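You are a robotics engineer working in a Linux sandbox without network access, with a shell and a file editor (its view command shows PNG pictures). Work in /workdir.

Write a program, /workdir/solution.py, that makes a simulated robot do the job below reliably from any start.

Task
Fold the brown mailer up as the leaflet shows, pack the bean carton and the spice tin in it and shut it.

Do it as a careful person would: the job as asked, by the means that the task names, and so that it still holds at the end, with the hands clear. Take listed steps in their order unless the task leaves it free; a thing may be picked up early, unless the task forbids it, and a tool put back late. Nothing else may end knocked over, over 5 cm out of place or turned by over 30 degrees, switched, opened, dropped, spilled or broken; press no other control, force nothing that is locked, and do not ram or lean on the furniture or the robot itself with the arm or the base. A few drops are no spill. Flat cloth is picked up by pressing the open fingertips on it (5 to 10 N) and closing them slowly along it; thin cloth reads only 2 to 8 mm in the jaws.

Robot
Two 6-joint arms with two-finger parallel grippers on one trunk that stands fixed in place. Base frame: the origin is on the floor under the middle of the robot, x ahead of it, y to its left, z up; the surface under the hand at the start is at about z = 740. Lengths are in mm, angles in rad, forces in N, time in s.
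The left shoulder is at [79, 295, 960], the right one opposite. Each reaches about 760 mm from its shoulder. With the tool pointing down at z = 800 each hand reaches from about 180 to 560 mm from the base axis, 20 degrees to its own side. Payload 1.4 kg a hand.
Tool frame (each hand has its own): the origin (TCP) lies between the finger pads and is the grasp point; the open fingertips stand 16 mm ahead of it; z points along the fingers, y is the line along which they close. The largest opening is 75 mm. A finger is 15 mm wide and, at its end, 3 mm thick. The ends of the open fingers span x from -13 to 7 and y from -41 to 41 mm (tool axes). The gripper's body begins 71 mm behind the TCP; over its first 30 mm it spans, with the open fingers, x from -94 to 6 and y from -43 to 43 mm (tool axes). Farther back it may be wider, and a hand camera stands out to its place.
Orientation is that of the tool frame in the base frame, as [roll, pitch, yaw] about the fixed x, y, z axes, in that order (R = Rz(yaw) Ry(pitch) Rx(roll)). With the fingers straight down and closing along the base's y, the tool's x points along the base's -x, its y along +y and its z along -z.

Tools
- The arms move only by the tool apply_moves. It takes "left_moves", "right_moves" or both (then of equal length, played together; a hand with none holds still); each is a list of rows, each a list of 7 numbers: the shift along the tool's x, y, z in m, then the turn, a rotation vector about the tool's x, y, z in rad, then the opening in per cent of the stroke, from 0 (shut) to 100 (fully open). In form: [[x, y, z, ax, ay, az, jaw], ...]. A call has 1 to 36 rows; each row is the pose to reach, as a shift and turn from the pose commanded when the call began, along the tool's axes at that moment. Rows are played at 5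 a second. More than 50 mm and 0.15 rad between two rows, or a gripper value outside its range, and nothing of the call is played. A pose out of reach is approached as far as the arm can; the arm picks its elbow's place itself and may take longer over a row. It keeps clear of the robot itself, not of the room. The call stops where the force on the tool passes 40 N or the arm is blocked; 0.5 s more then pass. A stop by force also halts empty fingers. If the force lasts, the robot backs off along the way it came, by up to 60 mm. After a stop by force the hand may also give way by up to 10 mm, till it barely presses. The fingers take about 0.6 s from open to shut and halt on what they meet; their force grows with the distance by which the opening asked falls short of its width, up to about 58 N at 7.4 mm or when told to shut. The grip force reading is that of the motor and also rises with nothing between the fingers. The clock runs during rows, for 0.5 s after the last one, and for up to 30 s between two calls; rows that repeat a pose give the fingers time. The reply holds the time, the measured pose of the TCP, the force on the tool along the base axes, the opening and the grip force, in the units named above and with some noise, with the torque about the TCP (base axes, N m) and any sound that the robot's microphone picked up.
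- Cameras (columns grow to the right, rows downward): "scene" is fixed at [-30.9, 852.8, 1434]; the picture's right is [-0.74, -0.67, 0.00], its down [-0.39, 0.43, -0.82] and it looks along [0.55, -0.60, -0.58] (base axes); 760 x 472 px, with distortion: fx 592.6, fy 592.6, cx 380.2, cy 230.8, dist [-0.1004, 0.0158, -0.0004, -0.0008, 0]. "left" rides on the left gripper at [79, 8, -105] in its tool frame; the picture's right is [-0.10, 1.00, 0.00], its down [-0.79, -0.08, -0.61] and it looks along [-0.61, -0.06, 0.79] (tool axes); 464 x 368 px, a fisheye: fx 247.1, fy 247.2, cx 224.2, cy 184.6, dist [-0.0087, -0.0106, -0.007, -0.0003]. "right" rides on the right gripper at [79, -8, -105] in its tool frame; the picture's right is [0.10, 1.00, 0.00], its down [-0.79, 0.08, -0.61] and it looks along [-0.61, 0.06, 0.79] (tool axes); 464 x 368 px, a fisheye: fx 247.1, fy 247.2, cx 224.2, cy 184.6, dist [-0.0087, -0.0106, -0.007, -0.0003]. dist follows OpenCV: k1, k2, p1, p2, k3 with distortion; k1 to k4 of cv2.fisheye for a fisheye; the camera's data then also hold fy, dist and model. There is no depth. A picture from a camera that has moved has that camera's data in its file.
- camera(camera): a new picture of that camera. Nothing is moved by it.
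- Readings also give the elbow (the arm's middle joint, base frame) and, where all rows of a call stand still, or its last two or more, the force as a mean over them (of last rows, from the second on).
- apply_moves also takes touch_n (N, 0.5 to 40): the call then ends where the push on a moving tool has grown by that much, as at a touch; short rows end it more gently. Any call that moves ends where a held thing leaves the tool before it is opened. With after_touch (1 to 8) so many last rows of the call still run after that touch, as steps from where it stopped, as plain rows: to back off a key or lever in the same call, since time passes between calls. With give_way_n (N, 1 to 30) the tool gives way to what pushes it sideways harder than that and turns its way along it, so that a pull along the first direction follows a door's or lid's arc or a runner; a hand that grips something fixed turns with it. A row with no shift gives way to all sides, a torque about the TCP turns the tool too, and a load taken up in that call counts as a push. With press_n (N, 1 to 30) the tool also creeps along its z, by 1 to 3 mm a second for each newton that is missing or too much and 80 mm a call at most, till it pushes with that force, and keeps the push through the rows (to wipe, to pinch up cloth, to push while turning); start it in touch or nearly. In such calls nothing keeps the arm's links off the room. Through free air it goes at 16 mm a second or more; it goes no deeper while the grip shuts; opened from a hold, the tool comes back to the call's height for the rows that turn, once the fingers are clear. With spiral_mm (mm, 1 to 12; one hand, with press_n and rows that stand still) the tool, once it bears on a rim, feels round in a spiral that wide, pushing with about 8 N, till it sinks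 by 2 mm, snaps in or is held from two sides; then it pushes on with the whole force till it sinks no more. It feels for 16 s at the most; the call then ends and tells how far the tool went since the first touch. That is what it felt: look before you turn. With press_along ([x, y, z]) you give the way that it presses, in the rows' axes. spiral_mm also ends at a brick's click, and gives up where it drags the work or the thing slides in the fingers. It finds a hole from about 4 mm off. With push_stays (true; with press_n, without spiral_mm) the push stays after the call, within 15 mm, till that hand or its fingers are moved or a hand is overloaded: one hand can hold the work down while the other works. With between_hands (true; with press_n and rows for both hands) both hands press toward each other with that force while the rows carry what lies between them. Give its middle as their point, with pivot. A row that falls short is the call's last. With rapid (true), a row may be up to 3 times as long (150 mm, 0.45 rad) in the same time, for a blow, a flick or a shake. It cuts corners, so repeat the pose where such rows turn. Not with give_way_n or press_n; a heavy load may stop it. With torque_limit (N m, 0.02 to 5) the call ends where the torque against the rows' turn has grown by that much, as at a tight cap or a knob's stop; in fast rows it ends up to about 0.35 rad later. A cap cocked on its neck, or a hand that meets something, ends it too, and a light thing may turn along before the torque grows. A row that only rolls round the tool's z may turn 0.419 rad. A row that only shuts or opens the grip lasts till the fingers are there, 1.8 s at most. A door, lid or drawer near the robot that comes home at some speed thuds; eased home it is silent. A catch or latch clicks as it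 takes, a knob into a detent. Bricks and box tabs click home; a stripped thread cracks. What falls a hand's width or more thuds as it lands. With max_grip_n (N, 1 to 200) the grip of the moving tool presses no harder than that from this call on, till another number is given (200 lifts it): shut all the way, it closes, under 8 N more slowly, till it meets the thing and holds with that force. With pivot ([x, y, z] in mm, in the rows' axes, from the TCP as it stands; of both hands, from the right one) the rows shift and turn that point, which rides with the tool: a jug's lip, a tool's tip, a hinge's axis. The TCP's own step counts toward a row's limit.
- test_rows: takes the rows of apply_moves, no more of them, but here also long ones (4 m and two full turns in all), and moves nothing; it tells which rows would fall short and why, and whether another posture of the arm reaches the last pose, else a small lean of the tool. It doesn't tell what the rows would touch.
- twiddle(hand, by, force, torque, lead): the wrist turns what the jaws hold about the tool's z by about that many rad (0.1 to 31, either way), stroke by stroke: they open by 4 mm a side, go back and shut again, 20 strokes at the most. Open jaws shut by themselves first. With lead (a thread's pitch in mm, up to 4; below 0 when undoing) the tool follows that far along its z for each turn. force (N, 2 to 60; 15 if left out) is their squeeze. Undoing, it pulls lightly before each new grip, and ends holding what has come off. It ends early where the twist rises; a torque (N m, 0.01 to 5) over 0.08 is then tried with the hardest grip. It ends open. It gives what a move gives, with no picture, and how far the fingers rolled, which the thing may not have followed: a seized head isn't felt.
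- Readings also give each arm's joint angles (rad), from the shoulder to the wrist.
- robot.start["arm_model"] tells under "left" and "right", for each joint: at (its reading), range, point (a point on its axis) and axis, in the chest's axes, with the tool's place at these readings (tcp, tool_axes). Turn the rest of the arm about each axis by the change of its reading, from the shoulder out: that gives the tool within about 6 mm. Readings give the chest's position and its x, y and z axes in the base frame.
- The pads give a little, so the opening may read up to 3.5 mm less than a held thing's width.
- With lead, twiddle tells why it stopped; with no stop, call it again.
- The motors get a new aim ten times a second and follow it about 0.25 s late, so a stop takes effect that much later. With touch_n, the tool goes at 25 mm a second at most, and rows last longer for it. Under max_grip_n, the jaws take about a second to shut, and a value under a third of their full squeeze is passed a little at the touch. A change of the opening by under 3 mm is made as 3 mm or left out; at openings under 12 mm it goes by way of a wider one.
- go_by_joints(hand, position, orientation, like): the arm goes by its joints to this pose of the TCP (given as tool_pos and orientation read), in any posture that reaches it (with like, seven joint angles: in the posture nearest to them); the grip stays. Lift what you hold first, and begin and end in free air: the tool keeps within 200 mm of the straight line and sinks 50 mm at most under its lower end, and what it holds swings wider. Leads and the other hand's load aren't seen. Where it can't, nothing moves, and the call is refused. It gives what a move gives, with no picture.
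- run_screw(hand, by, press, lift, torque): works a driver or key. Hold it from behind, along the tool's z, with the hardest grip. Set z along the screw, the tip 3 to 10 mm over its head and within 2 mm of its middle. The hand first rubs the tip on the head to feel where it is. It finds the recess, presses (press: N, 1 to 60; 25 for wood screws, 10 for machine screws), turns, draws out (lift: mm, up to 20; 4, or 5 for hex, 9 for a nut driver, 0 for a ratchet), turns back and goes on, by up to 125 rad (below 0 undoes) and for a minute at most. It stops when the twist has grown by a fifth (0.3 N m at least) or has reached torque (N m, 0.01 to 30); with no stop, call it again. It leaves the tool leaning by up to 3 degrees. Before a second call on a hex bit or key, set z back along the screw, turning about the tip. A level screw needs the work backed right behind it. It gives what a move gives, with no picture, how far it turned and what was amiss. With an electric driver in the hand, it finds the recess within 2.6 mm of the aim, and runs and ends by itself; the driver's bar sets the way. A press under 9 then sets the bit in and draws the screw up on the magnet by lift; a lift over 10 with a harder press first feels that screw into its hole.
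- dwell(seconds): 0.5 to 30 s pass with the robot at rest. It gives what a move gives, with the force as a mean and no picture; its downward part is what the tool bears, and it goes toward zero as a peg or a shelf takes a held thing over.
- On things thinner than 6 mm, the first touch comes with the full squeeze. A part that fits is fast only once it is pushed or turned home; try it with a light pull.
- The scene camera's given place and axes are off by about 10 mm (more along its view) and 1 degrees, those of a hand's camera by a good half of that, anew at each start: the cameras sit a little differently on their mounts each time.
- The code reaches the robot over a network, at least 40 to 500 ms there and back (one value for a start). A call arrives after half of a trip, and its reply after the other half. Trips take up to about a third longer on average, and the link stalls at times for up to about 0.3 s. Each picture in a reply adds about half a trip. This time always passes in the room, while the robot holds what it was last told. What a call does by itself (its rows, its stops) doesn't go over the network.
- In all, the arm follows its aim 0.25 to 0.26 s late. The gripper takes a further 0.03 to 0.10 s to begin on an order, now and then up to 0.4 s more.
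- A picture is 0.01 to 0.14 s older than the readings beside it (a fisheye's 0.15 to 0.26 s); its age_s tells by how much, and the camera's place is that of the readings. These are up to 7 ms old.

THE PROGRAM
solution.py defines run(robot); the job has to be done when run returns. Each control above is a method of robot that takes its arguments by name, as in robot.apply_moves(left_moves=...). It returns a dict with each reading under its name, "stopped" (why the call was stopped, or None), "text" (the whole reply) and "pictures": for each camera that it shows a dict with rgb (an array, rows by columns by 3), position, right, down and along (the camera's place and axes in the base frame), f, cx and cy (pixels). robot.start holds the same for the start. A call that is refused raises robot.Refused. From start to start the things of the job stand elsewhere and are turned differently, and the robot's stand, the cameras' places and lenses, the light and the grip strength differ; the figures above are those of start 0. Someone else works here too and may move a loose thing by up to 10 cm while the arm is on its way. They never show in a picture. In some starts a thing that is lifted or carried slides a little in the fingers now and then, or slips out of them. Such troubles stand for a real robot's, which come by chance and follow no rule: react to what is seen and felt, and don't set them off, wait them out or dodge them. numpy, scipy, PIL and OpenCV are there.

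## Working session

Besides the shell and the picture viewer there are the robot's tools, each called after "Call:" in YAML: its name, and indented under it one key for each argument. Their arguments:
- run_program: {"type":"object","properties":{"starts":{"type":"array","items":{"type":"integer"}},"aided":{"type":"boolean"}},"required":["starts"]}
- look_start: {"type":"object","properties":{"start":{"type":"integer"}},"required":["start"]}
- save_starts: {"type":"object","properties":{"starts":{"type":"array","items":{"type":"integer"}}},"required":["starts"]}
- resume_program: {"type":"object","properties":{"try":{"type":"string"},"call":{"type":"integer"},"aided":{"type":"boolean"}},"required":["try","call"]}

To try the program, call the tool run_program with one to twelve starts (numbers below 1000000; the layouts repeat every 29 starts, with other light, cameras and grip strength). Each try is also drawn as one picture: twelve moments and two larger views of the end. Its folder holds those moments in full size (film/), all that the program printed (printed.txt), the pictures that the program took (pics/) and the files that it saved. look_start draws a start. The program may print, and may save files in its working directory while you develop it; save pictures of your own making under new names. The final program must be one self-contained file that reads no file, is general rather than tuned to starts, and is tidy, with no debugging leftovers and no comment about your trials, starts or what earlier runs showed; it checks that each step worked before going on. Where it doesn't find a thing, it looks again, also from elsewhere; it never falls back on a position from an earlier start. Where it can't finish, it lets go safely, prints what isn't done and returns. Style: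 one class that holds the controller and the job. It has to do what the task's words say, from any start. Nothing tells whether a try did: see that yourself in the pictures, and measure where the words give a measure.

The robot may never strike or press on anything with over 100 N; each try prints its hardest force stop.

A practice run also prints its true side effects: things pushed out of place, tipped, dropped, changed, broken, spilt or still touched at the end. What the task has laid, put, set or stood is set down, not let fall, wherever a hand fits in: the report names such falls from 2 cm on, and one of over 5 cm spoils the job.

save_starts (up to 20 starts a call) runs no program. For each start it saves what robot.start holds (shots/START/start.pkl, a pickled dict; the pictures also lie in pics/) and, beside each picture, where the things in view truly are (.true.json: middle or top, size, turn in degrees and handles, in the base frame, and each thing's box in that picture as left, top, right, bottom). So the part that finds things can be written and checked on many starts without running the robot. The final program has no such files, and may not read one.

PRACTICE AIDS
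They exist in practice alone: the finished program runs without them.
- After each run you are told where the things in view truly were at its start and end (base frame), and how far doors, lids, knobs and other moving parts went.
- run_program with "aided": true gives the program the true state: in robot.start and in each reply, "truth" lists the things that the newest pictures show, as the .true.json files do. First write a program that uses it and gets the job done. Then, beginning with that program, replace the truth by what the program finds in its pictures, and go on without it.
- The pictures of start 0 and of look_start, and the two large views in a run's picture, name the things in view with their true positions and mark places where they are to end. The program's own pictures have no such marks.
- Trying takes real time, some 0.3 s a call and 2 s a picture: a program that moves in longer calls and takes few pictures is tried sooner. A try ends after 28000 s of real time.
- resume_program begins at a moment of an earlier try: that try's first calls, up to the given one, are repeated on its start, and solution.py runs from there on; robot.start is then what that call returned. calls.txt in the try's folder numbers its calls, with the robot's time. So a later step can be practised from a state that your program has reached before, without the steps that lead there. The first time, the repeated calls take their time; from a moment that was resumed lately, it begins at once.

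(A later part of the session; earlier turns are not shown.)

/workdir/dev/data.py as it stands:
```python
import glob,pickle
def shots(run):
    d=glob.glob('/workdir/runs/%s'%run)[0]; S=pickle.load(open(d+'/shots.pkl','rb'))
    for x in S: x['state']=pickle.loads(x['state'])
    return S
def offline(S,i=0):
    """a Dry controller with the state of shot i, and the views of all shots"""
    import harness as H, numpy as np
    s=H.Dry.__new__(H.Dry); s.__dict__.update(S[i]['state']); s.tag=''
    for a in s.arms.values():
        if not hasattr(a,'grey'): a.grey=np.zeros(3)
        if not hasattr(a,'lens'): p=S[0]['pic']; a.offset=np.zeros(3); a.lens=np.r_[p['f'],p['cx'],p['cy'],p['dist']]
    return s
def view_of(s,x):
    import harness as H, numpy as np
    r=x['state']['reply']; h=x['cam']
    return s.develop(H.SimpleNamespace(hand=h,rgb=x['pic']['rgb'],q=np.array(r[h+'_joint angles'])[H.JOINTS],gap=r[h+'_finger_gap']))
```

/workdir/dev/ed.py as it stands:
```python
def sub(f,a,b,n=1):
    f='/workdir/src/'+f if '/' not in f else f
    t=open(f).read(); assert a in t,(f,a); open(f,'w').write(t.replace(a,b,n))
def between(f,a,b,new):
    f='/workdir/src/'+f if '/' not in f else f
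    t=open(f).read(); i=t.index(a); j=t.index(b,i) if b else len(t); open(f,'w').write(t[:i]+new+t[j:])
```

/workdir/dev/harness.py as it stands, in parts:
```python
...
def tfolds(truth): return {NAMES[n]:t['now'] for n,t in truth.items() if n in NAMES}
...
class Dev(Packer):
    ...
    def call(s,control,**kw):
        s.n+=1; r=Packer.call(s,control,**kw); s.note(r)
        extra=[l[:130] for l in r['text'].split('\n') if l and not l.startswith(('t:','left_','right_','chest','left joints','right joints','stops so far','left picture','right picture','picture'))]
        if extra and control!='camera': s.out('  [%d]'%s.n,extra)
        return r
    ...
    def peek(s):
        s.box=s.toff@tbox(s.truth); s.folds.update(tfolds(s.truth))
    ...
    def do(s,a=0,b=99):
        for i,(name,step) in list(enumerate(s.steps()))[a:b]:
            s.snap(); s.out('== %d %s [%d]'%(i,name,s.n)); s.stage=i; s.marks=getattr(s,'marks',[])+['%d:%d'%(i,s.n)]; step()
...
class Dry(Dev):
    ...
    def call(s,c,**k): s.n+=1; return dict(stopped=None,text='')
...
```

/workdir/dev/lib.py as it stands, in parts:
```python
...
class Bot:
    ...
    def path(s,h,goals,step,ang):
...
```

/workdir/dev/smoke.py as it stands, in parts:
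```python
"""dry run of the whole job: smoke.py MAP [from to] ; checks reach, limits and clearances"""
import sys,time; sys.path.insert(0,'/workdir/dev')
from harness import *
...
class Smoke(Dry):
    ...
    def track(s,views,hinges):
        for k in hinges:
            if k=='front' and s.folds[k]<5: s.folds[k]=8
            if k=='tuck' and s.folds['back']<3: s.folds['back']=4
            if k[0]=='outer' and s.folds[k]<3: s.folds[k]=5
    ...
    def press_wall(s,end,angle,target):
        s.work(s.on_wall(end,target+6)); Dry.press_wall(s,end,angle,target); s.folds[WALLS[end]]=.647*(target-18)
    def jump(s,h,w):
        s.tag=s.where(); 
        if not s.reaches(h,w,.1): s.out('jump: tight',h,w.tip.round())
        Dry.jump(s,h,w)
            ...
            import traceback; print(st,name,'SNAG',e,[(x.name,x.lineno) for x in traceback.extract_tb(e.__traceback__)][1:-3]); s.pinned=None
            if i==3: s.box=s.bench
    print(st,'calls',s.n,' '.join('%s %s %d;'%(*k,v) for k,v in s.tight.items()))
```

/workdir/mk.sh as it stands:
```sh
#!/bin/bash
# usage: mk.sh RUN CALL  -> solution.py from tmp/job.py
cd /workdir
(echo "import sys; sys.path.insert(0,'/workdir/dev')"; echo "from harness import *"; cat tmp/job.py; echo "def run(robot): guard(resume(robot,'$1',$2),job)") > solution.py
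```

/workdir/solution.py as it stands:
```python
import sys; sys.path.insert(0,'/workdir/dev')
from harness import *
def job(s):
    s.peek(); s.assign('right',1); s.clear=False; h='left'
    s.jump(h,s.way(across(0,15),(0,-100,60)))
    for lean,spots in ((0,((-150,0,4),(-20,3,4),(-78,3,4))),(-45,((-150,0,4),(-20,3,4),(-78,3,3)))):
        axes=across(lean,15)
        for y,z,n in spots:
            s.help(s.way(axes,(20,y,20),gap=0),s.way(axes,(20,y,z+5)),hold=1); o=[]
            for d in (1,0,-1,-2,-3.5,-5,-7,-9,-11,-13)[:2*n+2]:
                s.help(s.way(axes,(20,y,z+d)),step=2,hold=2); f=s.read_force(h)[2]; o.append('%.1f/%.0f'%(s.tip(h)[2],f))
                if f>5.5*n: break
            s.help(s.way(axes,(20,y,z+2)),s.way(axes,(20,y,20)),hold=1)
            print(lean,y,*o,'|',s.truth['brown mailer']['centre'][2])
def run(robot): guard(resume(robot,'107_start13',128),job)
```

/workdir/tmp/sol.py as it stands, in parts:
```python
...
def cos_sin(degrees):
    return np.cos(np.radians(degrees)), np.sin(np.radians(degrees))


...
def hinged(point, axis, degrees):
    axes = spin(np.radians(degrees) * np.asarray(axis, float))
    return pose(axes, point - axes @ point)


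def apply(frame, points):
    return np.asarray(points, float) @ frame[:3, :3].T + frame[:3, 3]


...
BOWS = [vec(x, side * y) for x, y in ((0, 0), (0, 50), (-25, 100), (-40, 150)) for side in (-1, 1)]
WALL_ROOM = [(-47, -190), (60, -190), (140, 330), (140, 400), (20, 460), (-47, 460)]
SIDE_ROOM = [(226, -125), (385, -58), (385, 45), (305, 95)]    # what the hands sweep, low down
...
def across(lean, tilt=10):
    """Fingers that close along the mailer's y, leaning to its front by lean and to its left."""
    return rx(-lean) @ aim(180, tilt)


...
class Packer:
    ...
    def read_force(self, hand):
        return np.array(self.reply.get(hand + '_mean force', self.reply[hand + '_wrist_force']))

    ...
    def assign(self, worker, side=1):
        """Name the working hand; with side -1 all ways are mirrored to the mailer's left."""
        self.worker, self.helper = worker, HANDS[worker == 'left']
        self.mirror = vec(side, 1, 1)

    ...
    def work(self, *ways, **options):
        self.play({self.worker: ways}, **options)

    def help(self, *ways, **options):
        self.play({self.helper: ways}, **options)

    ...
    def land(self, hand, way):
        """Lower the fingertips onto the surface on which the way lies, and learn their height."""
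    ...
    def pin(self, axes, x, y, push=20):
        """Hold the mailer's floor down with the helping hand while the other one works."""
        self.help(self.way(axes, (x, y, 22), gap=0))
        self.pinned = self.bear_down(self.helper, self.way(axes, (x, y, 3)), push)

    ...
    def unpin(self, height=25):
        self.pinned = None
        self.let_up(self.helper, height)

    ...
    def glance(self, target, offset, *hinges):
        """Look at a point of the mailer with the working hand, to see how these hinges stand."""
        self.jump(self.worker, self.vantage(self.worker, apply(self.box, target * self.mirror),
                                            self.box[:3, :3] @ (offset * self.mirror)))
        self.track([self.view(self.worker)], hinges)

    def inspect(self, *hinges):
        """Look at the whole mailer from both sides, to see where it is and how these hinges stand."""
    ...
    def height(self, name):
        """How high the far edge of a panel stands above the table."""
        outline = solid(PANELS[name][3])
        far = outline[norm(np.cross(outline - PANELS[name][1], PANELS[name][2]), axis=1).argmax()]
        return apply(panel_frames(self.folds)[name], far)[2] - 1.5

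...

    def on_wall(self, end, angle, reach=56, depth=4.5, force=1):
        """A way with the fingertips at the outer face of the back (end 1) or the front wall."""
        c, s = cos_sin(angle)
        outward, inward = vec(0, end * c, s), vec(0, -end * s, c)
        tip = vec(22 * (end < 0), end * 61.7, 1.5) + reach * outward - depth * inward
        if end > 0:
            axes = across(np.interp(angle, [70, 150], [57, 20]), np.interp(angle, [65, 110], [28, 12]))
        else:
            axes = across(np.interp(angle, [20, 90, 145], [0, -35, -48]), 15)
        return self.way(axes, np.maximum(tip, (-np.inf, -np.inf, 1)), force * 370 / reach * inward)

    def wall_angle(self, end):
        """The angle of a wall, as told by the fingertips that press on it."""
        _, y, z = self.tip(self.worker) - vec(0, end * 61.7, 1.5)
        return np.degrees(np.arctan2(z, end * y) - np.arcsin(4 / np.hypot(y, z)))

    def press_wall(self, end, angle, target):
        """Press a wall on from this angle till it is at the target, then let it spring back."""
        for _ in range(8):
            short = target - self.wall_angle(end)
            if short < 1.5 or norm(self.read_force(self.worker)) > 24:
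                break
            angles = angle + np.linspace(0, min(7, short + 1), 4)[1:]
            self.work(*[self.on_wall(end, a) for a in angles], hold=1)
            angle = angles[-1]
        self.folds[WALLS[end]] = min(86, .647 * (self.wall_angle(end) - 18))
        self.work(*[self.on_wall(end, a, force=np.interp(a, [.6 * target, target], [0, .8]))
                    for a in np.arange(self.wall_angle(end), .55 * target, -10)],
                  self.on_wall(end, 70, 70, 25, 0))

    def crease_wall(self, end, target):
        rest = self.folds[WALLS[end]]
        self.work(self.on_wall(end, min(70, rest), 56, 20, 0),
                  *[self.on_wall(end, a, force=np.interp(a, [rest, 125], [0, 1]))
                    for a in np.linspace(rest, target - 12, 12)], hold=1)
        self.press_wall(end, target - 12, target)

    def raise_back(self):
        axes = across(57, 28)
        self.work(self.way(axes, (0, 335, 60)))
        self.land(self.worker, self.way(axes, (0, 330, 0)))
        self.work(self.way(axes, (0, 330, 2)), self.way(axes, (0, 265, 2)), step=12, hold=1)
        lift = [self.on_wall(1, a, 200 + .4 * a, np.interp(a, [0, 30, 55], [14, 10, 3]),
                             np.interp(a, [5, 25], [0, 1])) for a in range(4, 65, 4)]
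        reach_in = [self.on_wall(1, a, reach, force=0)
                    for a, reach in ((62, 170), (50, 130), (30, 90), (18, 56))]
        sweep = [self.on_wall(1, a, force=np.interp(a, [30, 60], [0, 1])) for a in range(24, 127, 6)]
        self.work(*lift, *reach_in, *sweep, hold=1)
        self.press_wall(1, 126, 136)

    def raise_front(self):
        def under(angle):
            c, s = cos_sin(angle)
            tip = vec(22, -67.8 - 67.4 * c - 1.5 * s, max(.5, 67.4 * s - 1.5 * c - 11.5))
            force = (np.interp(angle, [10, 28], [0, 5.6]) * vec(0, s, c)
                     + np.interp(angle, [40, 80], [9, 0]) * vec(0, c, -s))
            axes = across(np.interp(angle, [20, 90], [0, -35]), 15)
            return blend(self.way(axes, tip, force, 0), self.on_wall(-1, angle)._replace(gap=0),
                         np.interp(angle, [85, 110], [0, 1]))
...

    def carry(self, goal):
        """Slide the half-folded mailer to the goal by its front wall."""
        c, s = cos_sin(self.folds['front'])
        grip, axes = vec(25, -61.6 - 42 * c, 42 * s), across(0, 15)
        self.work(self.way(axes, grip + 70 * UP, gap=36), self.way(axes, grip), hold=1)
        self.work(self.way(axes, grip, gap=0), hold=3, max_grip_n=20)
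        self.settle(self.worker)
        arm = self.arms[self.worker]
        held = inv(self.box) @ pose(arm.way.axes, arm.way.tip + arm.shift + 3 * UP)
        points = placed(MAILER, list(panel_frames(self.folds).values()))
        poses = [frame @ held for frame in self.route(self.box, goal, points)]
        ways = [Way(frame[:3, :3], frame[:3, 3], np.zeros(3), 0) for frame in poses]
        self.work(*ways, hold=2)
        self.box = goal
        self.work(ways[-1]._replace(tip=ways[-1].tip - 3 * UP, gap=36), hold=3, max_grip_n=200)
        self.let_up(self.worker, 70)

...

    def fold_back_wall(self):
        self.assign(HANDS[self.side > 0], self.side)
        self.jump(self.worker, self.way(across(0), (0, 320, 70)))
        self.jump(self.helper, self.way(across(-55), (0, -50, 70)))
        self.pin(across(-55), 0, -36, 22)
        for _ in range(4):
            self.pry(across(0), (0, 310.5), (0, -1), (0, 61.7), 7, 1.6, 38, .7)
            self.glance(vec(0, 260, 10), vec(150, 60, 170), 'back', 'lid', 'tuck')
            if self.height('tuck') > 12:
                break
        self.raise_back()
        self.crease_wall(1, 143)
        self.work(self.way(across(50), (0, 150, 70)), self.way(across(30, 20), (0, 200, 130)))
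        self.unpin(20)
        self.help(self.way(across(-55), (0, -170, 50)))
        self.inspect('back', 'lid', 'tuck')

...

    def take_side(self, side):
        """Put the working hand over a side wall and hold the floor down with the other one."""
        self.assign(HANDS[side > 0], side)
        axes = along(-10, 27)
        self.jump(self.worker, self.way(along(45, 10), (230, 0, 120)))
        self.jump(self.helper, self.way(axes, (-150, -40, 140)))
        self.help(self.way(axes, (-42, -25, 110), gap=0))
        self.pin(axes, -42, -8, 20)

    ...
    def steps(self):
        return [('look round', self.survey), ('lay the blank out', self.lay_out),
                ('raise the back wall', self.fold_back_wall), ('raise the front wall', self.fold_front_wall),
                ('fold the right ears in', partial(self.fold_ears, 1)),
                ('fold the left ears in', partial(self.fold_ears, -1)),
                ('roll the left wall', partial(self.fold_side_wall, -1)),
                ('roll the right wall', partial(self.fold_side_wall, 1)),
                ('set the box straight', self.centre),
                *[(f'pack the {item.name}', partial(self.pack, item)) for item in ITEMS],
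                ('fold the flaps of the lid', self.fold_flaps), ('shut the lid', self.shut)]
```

```bash
cd /workdir; cat dev/ed.py; cat > tmp/e1.py <<'E'
import sys; sys.path.insert(0,'/workdir/dev')
from ed import *
between('50_job','    def on_wall(','    def wall_angle(','''    def on_wall(self, end, angle, reach=56, depth=4.5, force=1):
        """A way with the fingertips at the outer face of the back (end 1) or the front wall."""
        c, s = cos_sin(angle)
        outward, inward = vec(0, end * c, s), vec(0, -end * s, c)
        tip = vec(-22 * (end < 0), end * 61.7, 1.5) + reach * outward - depth * inward
        if end > 0:
            axes = across(np.interp(angle, [12, 25, 50, 70, 150], [62, 68, 68, 57, 20]),
                          np.interp(angle, [65, 110], [22, 12]))
        else:
            axes = across(np.interp(angle, [60, 140], [-55, -46]), 15)
        return self.way(axes, np.maximum(tip, (-np.inf, -np.inf, 2)), force * 320 / reach * inward, 0)

''')
sub('50_job',"norm(self.read_force(self.worker)) > 24","norm(self.read_force(self.worker)) > 13")
between('50_job','    def crease_wall(','    def carry(','''    def crease_wall(self, end, target):
        """Get behind a wall that stands off the table, and bend it well past upright."""
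        rest = self.folds[WALLS[end]]
        start = min(70, rest)
        self.work(self.on_wall(end, max(0, start - 12), 95, 12, 0), self.on_wall(end, start, 56, 14, 0), step=15)
        self.work(*[self.on_wall(end, a, force=np.interp(a, [rest, 125], [.2, 1]))
                    for a in np.linspace(start, target - 12, 14)], hold=1)
        self.press_wall(end, target - 12, target)

    def raise_back(self):
        """Lift the lid over the hand, reach under it to the back wall and bend that up."""
        self.work(*[self.way(across(lean, 22), (0, y, z)) for lean, y, z in UNDER_LID], step=15)
        self.work(*[self.on_wall(1, a, 60, force=np.interp(a, [12, 25], [0, 1]))
                    for a in range(20, 87, 6)], hold=2)
        self.folds.update(back=38, lid=18)
        self.work(self.on_wall(1, 25, 85, force=0), self.on_wall(1, 15, 150, force=0))

    def bend_front(self, target):
        """Tip the floor up by the back wall, so that the pinned front wall takes a set."""
        def lifting(angle, force=0):
            swing = hinged(vec(0, -61.6, 1.5), (1, 0, 0), angle)
            return self.way(across(62, 22), apply(swing, (0, 92, 18)), force * swing[:3, :3] @ (0, -1.5, 2.5))

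        self.work(self.on_wall(1, 15, 80, force=0), lifting(0), step=15)
        self.work(*[lifting(a, min(1, a / 12)) for a in range(5, target + 1, 5)], hold=4)
        self.work(*[lifting(a) for a in range(target, -1, -10)], self.on_wall(1, 15, 80, force=0))

''')
sub('10_model',"WALL_ROOM =","""UNDER_LID = ((57, 335, 60), (57, 330, 7), (57, 275, 7), (70, 262, 60), (74, 240, 105), (74, 214, 133),
             (74, 191, 98), (72, 155, 45), (67, 139, 23), (63, 124, 9))    # lean, y and z
WALL_ROOM =""")
between('70_steps','    def fold_back_wall(','    def take_side(','''    def start_back_wall(self):
        self.assign(HANDS[self.side > 0], self.side)
        self.jump(self.worker, self.way(across(0), (0, 320, 70)))
        self.jump(self.helper, self.way(across(-30, 15), (0, -20, 70)))
        self.pin(across(-30, 15), 0, 10, 20)
        for _ in range(4):
            self.pry(across(0), (0, 310.5), (0, -1), (0, 61.7), 7, 1.6, 38, .7)
            self.glance(vec(0, 260, 10), vec(150, 60, 170), 'back', 'lid', 'tuck')
            if self.height('tuck') > 14:
                break
        self.raise_back()
        self.unpin()

    def start_front_wall(self):
        self.pin(across(0, 15), 0, -74, 13)
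        self.bend_front(55)
        self.unpin(30)

    def fold_back_wall(self):
        self.help(self.way(across(-20, 15), (0, -36, 45)))
        self.pin(across(-52), 0, -34, 20)
        self.crease_wall(1, 136)
        self.crease_wall(1, 138)
        self.work(self.way(across(50), (0, 150, 70)), self.way(across(30, 20), (0, 200, 130)))
        self.unpin(30)
        self.help(self.way(across(-52), (0, -170, 70)))
        self.inspect('back', 'lid', 'tuck', 'front')

    def fold_front_wall(self):
        self.assign(HANDS[self.side < 0], self.side)
        axes = across(-2, 40)
        self.jump(self.worker, self.way(across(-55, 15), (-22, -180, 50)))
        self.help(self.way(across(10, 35), (25, 170, 285)), self.way(axes, (25, -25, 285)),
                  self.way(axes, (20, -25, 60)), self.way(axes, (20, 0, 25), gap=0))
        self.pin(axes, 20, 20, 18)
        self.land(self.worker, self.on_wall(-1, 0, 95, force=0)._replace(tip=apply(self.box, self.mirror * (-22, -157, 0))))
        self.crease_wall(-1, 136)
        self.crease_wall(-1, 138)
        self.unpin(20)
        self.work(self.way(across(-35, 15), (-22, -170, 90)))
        self.jump(self.worker, self.way(across(0, 15), (10, -320, 200)))
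        self.help(self.way(axes, (20, -12, 30)), self.way(axes, (20, -25, 85)),
                  self.way(across(0, 15), (25, -70, 120)))
        self.glance(vec(0, -30, 30), vec(60, -270, 220), 'front')
        self.jump(self.worker, self.way(across(0, 15), (10, -320, 200)))
        self.assign(self.helper, self.side)
        self.carry(self.bench)
        self.work(self.way(across(0, 15), (120, -70, 140)))
        self.inspect('front', 'back', 'lid')

''')
sub('70_steps',"""('raise the back wall', self.fold_back_wall),""","""('start the back wall', self.start_back_wall), ('start the front wall', self.start_front_wall),
                ('raise the back wall', self.fold_back_wall),""")
E
python3 tmp/e1.py; sed -i 's/if i==3: s.box/if i==5: s.box/' dev/smoke.py; sed -i "s/if k=='tuck' and s.folds\['back'\]<3: s.folds\['back'\]=4/if k=='tuck' and s.folds['back']<3: s.folds['lid']=10/" dev/smoke.py; cd tmp; python3 ../dev/smoke.py 15 7 4 2>&1 | cut -c1-600
```

```text
def sub(f,a,b,n=1):
    f='/workdir/src/'+f if '/' not in f else f
    t=open(f).read(); assert a in t,(f,a); open(f,'w').write(t.replace(a,b,n))
def between(f,a,b,new):
    f='/workdir/src/'+f if '/' not in f else f
    t=open(f).read(); i=t.index(a); j=t.index(b,i) if b else len(t); open(f,'w').write(t[:i]+new+t[j:])
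15 calls 411 
7 calls 406 
4 calls 420 Traceback (most recent call last):
  File "/workdir/tmp/e1.py", line 3, in <module>
    between('50_job','    def on_wall(','    def wall_angle(','''    def on_wall(self, end, angle, reach=56, depth=4.5, force=1):
    ~~~~~~~^^^^^^^^^^^^^^^^^^^^^^^^^^^^^^^^^^^^^^^^^^^^^^^^^^^^^^^^^^^^^^^^^^^^^^^^^^^^^^^^^^^^^^^^^^^^^^^^^^^^^^^^^^^^^^^^^^^^^^
            """A way with the fingertips at the outer face of the back (end 1) or the front wall."""
            ^^^^^^^^^^^^^^^^^^^^^^^^^^^^^^^^^^^^^^^^^^^^^^^^^^^^^^^^^^^^^^^^^^^^^^^^^^^^^^^^^^^^^^^^
    ...<9 lines>...
    
    
    ''')
    ^^^^
  File "/workdir/dev/ed.py", line 6, in between
    t=open(f).read(); i=t.index(a); j=t.index(b,i) if b else len(t); open(f,'w').write(t[:i]+new+t[j:])
      ~~~~^^^
FileNotFoundError: [Errno 2] No such file or directory: '/workdir/src/50_job'
```

```bash
cd /workdir; sed -i "s#f='/workdir/src/'+f if '/' not in f else f#f='/workdir/src/'+f.replace('.py','')+'.py' if '/' not in f else f#" dev/ed.py; python3 tmp/e1.py; cd tmp; python3 ../dev/smoke.py 15 7 4 2>&1 | cut -c1-600; cd ..; cat > tmp/job.py <<'E'
def job(s):
    s.peek(); s.do(2,8)
E
./mk.sh 107_start13 128
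```

```text
15 calls 416 
7 calls 411 
4 start the back wall SNAG a pose is out of reach [('start_back_wall', 1361), ('raise_back', 1073), ('work', 721), ('play', 74), ('play', 657)]
4 calls 420 raise_back:1073 J4 1;
```

Call:
resume_program:
  try: "107_start13"
  call: 128
  aided: true

```text
start 13: the program ran to its end; ended at 304 s after 72 calls; force stops 0; side effects: sampler is still touched; picture: runs/113_start13/film.png
truly, at the start (base frame, mm): brown mailer middle [454.0, -59.0, 741.0], turned 146.0 degrees; bean carton middle [461.0, 280.0, 751.0], turned 44.0 degrees; brown mailer inside top [451.0, -63.0, 743.0], turned 146.0 degrees; spice tin middle [470.0, -418.0, 749.0], turned -92.0 degrees; brown mailer right inner wall middle [278.0, 58.0, 741.0], turned to 0.0 degrees (shut 90.0, open 0.0); brown mailer right wall top middle [308.0, 38.0, 741.0], turned to 0.0 degrees (shut 90.0, open 0.0); brown mailer right outer wall middle [339.0, 17.0, 741.0], turned to -0.0 degrees (shut 90.0, open 0.0); brown mailer right back ear middle [295.0, -67.0, 741.0], turned to 0.0 degrees (shut 90.0, open 0.0); brown mailer right front ear middle [400.0, 90.0, 741.0], turned to -0.0 degrees (shut 90.0, open 0.0); brown mailer right lid wing middle [250.0, -152.0, 741.0], turned to 0.0 degrees (shut 90.0, open 0.0); brown mailer tuck flap middle [298.0, -292.0, 741.0], turned to -0.0 degrees (shut 90.0, open 0.0); brown mailer back wall middle [400.0, -139.0, 741.0], turned to -0.0 degrees (shut 90.0, open 0.0); brown mailer front wall middle [507.0, 20.0, 741.0], turned to 0.0 degrees (shut 90.0, open 0.0); brown mailer lid middle [348.0, -217.0, 741.0], turned to -0.0 degrees (shut 90.0, open 0.0); brown mailer left lid wing middle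 [446.0, -283.0, 741.0], turned to 0.0 degrees (shut 90.0, open 0.0); brown mailer left outer wall middle [568.0, -136.0, 741.0], turned to 0.0 degrees (shut 90.0, open 0.0)
truly, at the end (base frame, mm): brown mailer middle [302.0, 111.0, 983.0], turned 125.0 degrees; bean carton middle [560.0, 378.0, 751.0], turned -47.0 degrees; brown mailer inside top [300.0, 108.0, 981.0], turned 125.0 degrees; spice tin middle [527.0, -436.0, 749.0], turned -121.0 degrees; brown mailer front wall middle [333.0, 165.0, 1056.0], turned to -0.7 degrees (shut 90.0, open 0.0); brown mailer left lid wing middle [239.0, -75.0, 1010.0], turned to 1.1 degrees (shut 90.0, open 0.0); brown mailer back wall middle [254.0, 59.0, 943.0], turned to 66.1 degrees (shut 90.0, open 0.0); brown mailer left back ear middle [324.0, -38.0, 985.0], turned to -0.9 degrees (shut 90.0, open 0.0); brown mailer right front ear middle [264.0, 262.0, 1011.0], turned to -1.1 degrees (shut 90.0, open 0.0); brown mailer left front ear middle [401.0, 66.0, 1098.0], turned to 1.0 degrees (shut 90.0, open 0.0); brown mailer right outer wall middle [228.0, 217.0, 936.0], turned to -0.0 degrees (shut 90.0, open 0.0); brown mailer left outer wall middle [377.0, 5.0, 1030.0], turned to -0.0 degrees (shut 90.0, open 0.0); brown mailer left inner wall middle [416.0, -52.0, 1056.0], turned to 1.1 degrees (shut 90.0, open 0.0); brown mailer left wall top middle [397.0, -24.0, 1042.0], turned to 1.0 degrees (shut 90.0, open 0.0); brown mailer right back ear middle [186.0, 158.0, 899.0], turned to -0.9 degrees (shut 90.0, open 0.0); brown mailer right wall top middle [207.0, 245.0, 924.0], turned to -0.6 degrees (shut 90.0, open 0.0)
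truly, parts that move: brown mailer right inner wall turns from 90 (shut) to 0 (open) degrees: 0 at the start, -1.3 to 0 on the way, -0.6 at the end; brown mailer right wall top turns from 90 (shut) to 0 (open) degrees: 0 at the start, -1.5 to 0 on the way, -0.6 at the end; brown mailer right outer wall turns from 90 (shut) to 0 (open) degrees: -0 at the start, -2.3 to 0.5 on the way, -0 at the end; brown mailer right back ear turns from 90 (shut) to 0 (open) degrees: 0 at the start, -10.6 to 0 on the way, -0.9 at the end; brown mailer right front ear turns from 90 (shut) to 0 (open) degrees: -0 at the start, -1.1 to -0 on the way, -1.1 at the end; brown mailer right lid wing turns from 90 (shut) to 0 (open) degrees: 0 at the start, 0 to 0 on the way, -0 at the end; brown mailer tuck flap turns from 90 (shut) to 0 (open) degrees: -0 at the start, -11.4 to 1.2 on the way, -1.3 at the end; brown mailer back wall turns from 90 (shut) to 0 (open) degrees: -0 at the start, -0.4 to 140.3 on the way, 66.1 at the end
SNAG a pose is out of reach
[('fold_front_wall', 1382), ('jump', 80), ('jump', 700)]
[200] end | 302 111 983 125 tilt 57 fearR=-1 tuck=-1 back=66 lid=9 wingL=1 innerL=1
0:0 1:57 2:128 2:128 3:156 4:169 5:200
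```

```bash
cd /workdir; cut -c1-150 runs/113_start13/trace.txt | grep -v "land \(left\|right\)" | head -150
```

```text
== 2 start the back wall [128]
[131] pin:754 l(6 6 20.8) F(3 -1 1) | 
[137] pin:755 l(3 8 -1.1) F(1 -1 15) | 398 -46 741 178 
[138] pin:755 l(4 8 -1.9) F(2 -2 20) | 
[139] pry:1012 r(6 321 21.5) F(0 -0 2) | 
[145] pry:1014 r(1 315 1.6) F(0 4 -2) | 
[146] pry:1016 r(3 313 -1.2) F(-2 10 8) | 
[147] pry:1025 r(-2 237 146.1) F(2 2 -0) | lid=7
[148] pry:1027 r(2 321 158.0) F(-3 -1 -0) | 
[151] track | 
[153] raise_back:1073 r(4 124 6.9) F(0 2 1) | 398 -44 741 178 back=10 lid=42
[154] raise_back:1074 r(1 68 64.7) F(-0 3 -2) | back=83 lid=24
[155] raise_back:1077 r(-7 209 37.0) F(0 -1 -1) | back=36
[156] unpin:764 l(1 10 28.4) F(-0 0 -2) | 398 -45 741 178 
== 3 start the front wall [156]
[157] pin:754 l(2 -73 22.5) F(3 -2 1) | 
[164] pin:755 l(2 -76 1.8) F(2 -0 14) | 398 -45 742 178 
[165] pin:755 l(2 -76 2.4) F(-2 1 12) | 
[166] bend_front:1085 r(6 93 15.1) F(-1 1 -1) | 
     ! r body-lid -1@[ 2 93 18.]
  [167] ['the left forearm leant on something, up to 6 N']
[167] bend_front:1086 r(-6 17 136.2) F(0 10 1) | outerR=0 tuck=-11 back=111 lid=-6
  [168] ['the left forearm leant on something, up to 5 N']
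[168] bend_front:1087 r(-1 141 16.3) F(1 -0 2) | tuck=-1 back=52 lid=11
[169] unpin:764 l(-2 -75 31.3) F(-1 1 -1) | 
== 4 raise the back wall [169]
[170] fold_back_wall:1370 l(4 -41 42.6) F(-2 2 -2) | 
[171] pin:754 l(2 -38 17.0) F(0 -0 1) | 
[178] pin:755 l(3 -33 -0.3) F(-2 1 10) | 398 -45 741 178 
[179] pin:755 l(7 -35 -5.6) F(1 -0 23) | 
[180] crease_wall:1066 r(4 116 22.8) F(-0 2 2) | 
[181] crease_wall:1067 r(1 29 53.4) F(2 3 3) | back=122
[182] press_wall:1055 r(1 24 48.8) F(1 2 3) | back=129
  [183] ['the left forearm leant on something, up to 13 N']
[183] press_wall:1055 r(2 19 43.5) F(2 5 8) | back=135 lid=9
  [184] ['the left forearm leant on something, up to 31 N', 'hardest press of base, trunk or arm so far: 31 N']
[184] press_wall:1055 r(2 16 40.6) F(2 5 11) | 398 -44 742 178 bearR=-7 back=139 lid=4 bearL=-7
     ! l wrist-tuck -2@[ 4 -31  3.]
  [185] ['the left forearm leant on something, up to 29 N', 'hardest press of base, trunk or arm so far: 31 N']
[185] press_wall:1058 r(4 111 57.1) F(0 -0 2) | 398 -44 741 178 bearR=-1 back=76 lid=9 bearL=-1
  [186] ['hardest press of base, trunk or arm so far: 31 N']
[186] crease_wall:1066 r(3 94 49.5) F(1 0 2) | 
  [187] ['hardest press of base, trunk or arm so far: 31 N']
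[187] crease_wall:1067 r(1 28 51.0) F(2 2 3) | back=124
  [188] ['hardest press of base, trunk or arm so far: 31 N']
[188] press_wall:1055 r(1 22 46.4) F(1 2 3) | back=132
  [189] ['the left forearm leant on something, up to 24 N', 'hardest press of base, trunk or arm so far: 31 N']
[189] press_wall:1055 r(2 18 42.6) F(2 5 9) | bearR=-3 back=136 bearL=-3
  [190] ['the left forearm leant on something, up to 28 N', 'hardest press of base, trunk or arm so far: 31 N']
[190] press_wall:1055 r(2 15 39.4) F(2 6 10) | 398 -44 742 178 bearR=-11 back=140 lid=2 bearL=-11
     ! l wrist-tuck -3@[ 4 -30  3.]
  [191] ['the left forearm leant on something, up to 28 N', 'hardest press of base, trunk or arm so far: 31 N']
[191] press_wall:1058 r(-0 110 56.9) F(1 -1 2) | 398 -44 741 178 bearR=-1 back=79 lid=9 bearL=-1
  [192] ['hardest press of base, trunk or arm so far: 31 N']
[192] fold_back_wall:1374 r(-0 196 132.8) F(-3 1 0) | 
  [193] ['hardest press of base, trunk or arm so far: 31 N']
[193] unpin:764 l(1 -31 32.7) F(-2 1 -3) | 398 -44 770 179 tilt 8 outerR=-2
  [194] ['hardest press of base, trunk or arm so far: 31 N']
[194] fold_back_wall:1376 l(-1 -173 69.0) F(-1 -1 -1) | 404 97 804 -179 tilt 16 back=77
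  [195] ['hardest press of base, trunk or arm so far: 31 N']
  [196] ['hardest press of base, trunk or arm so far: 31 N']
  [198] ['hardest press of base, trunk or arm so far: 31 N']
  [199] ['hardest press of base, trunk or arm so far: 31 N']
[200] track | 302 111 983 125 tilt 57 outerR=-0 back=66
== 5 raise the front wall [200]
SNAG a pose is out of reach
[200] end | 302 111 983 125 tilt 57 fearR=-1 tuck=-1 back=66 lid=9 wingL=1 innerL=1
```

```bash
cd /workdir; python3 - <<'E'
import sys; sys.path.insert(0,'/workdir/dev')
from ed import *
sub('/workdir/dev/harness.py',"'stops so far',","'stops so far','hardest press',")
E
cat > tmp/job.py <<'E'
def job(s):
    s.peek(); s.pin(across(0,15),0,-45,13)
    def A(): f=tfolds(s.truth); return '%.1f/%.1f'%(f['back'],f['lid'])
    s.work(s.on_wall(1,20,90,force=0),s.on_wall(1,30,force=0))
    for t in (0,5,20,60):
        s.work(*[s.on_wall(1,a) for a in range(40,86,5)]); o=[A()]
        for k in range(int(np.ceil(t/30))): s.call('dwell',seconds=min(30,t))
        s.work(s.on_wall(1,70,force=.3),s.on_wall(1,25,70,force=0),hold=1); o+=[A()]
        s.call('dwell',seconds=10); o+=[A()]
        print(t,*o)
E
./mk.sh 113_start13 156
```

```text
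(no output)
```

Call:
resume_program:
  try: "113_start13"
  call: 156
  aided: true

```text
start 13: the program ran to its end; ended at 391 s after 26 calls; force stops 0; side effects: sampler is still touched; picture: runs/114_start13/film.png
truly, at the start (base frame, mm): brown mailer middle [454.0, -59.0, 741.0], turned 146.0 degrees; bean carton middle [461.0, 280.0, 751.0], turned 44.0 degrees; brown mailer inside top [451.0, -63.0, 743.0], turned 146.0 degrees; spice tin middle [470.0, -418.0, 749.0], turned -92.0 degrees; brown mailer right inner wall middle [278.0, 58.0, 741.0], turned to 0.0 degrees (shut 90.0, open 0.0); brown mailer right wall top middle [308.0, 38.0, 741.0], turned to 0.0 degrees (shut 90.0, open 0.0); brown mailer right outer wall middle [339.0, 17.0, 741.0], turned to -0.0 degrees (shut 90.0, open 0.0); brown mailer right back ear middle [295.0, -67.0, 741.0], turned to 0.0 degrees (shut 90.0, open 0.0); brown mailer right front ear middle [400.0, 90.0, 741.0], turned to -0.0 degrees (shut 90.0, open 0.0); brown mailer right lid wing middle [250.0, -152.0, 741.0], turned to 0.0 degrees (shut 90.0, open 0.0); brown mailer tuck flap middle [298.0, -292.0, 741.0], turned to -0.0 degrees (shut 90.0, open 0.0); brown mailer back wall middle [400.0, -139.0, 741.0], turned to -0.0 degrees (shut 90.0, open 0.0); brown mailer front wall middle [507.0, 20.0, 741.0], turned to 0.0 degrees (shut 90.0, open 0.0); brown mailer lid middle [348.0, -217.0, 741.0], turned to -0.0 degrees (shut 90.0, open 0.0); brown mailer left lid wing middle [446.0, -283.0, 741.0], turned to 0.0 degrees (shut 90.0, open 0.0); brown mailer left outer wall middle [568.0, -136.0, 741.0], turned to 0.0 degrees (shut 90.0, open 0.0)
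truly, at the end (base frame, mm): brown mailer middle [398.0, -46.0, 741.0], turned 179.0 degrees; bean carton middle [560.0, 378.0, 751.0], turned -47.0 degrees; brown mailer inside top [398.0, -50.0, 743.0], turned 179.0 degrees; spice tin middle [527.0, -436.0, 749.0], turned -121.0 degrees; brown mailer front wall middle [401.0, 49.0, 742.0], turned to 1.3 degrees (shut 90.0, open 0.0); brown mailer back wall middle [396.0, -133.0, 764.0], turned to 42.0 degrees (shut 90.0, open 0.0); brown mailer lid middle [395.0, -186.0, 840.0], turned to 20.9 degrees (shut 90.0, open 0.0); brown mailer right lid wing middle [278.0, -183.0, 841.0], turned to -0.0 degrees (shut 90.0, open 0.0); brown mailer right back ear middle [269.0, -129.0, 763.0], turned to 0.0 degrees (shut 90.0, open 0.0); brown mailer right front ear middle [273.0, 51.0, 742.0], turned to 0.0 degrees (shut 90.0, open 0.0); brown mailer left front ear middle [528.0, 45.0, 742.0], turned to 0.0 degrees (shut 90.0, open 0.0); brown mailer left lid wing middle [512.0, -188.0, 841.0], turned to 1.1 degrees (shut 90.0, open 0.0); brown mailer right outer wall middle [261.0, -43.0, 742.0], turned to 0.2 degrees (shut 90.0, open 0.0); brown mailer left back ear middle [524.0, -135.0, 764.0], turned to 0.6 degrees (shut 90.0, open 0.0); brown mailer left outer wall middle [536.0, -49.0, 742.0], turned to 0.2 degrees (shut 90.0, open 0.0); brown mailer tuck flap middle [394.0, -226.0, 921.0], turned to 0.6 degrees (shut 90.0, open 0.0)
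truly, parts that move: brown mailer right inner wall turns from 90 (shut) to 0 (open) degrees: 0 at the start, -1.3 to 0 on the way, -1.3 at the end; brown mailer right wall top turns from 90 (shut) to 0 (open) degrees: 0 at the start, -1.3 to 0 on the way, -1.2 at the end; brown mailer right outer wall turns from 90 (shut) to 0 (open) degrees: -0 at the start, -1.3 to 0.2 on the way, 0.2 at the end; brown mailer right back ear turns from 90 (shut) to 0 (open) degrees: 0 at the start, -0.2 to 0 on the way, 0 at the end; brown mailer right front ear turns from 90 (shut) to 0 (open) degrees: -0 at the start, -0 to -0 on the way, 0 at the end; brown mailer right lid wing turns from 90 (shut) to 0 (open) degrees: 0 at the start, 0 to 0 on the way, -0 at the end; brown mailer tuck flap turns from 90 (shut) to 0 (open) degrees: -0 at the start, -0 to 1.2 on the way, 0.6 at the end; brown mailer back wall turns from 90 (shut) to 0 (open) degrees: -0 at the start, -0.4 to 85.4 on the way, 42 at the end
0 84.7/16.4 38.9/20.9 38.9/20.9
5 85.0/16.0 41.7/20.8 41.7/20.8
20 85.4/15.8 42.1/20.9 42.1/20.9
60 84.9/15.7 42.0/20.9 42.0/20.9
[182] end | 398 -46 741 179 innerR=-1 topR=-1 back=42 front=1 lid=21 wingL=1
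0:0 1:57 2:128 2:128 3:156
```

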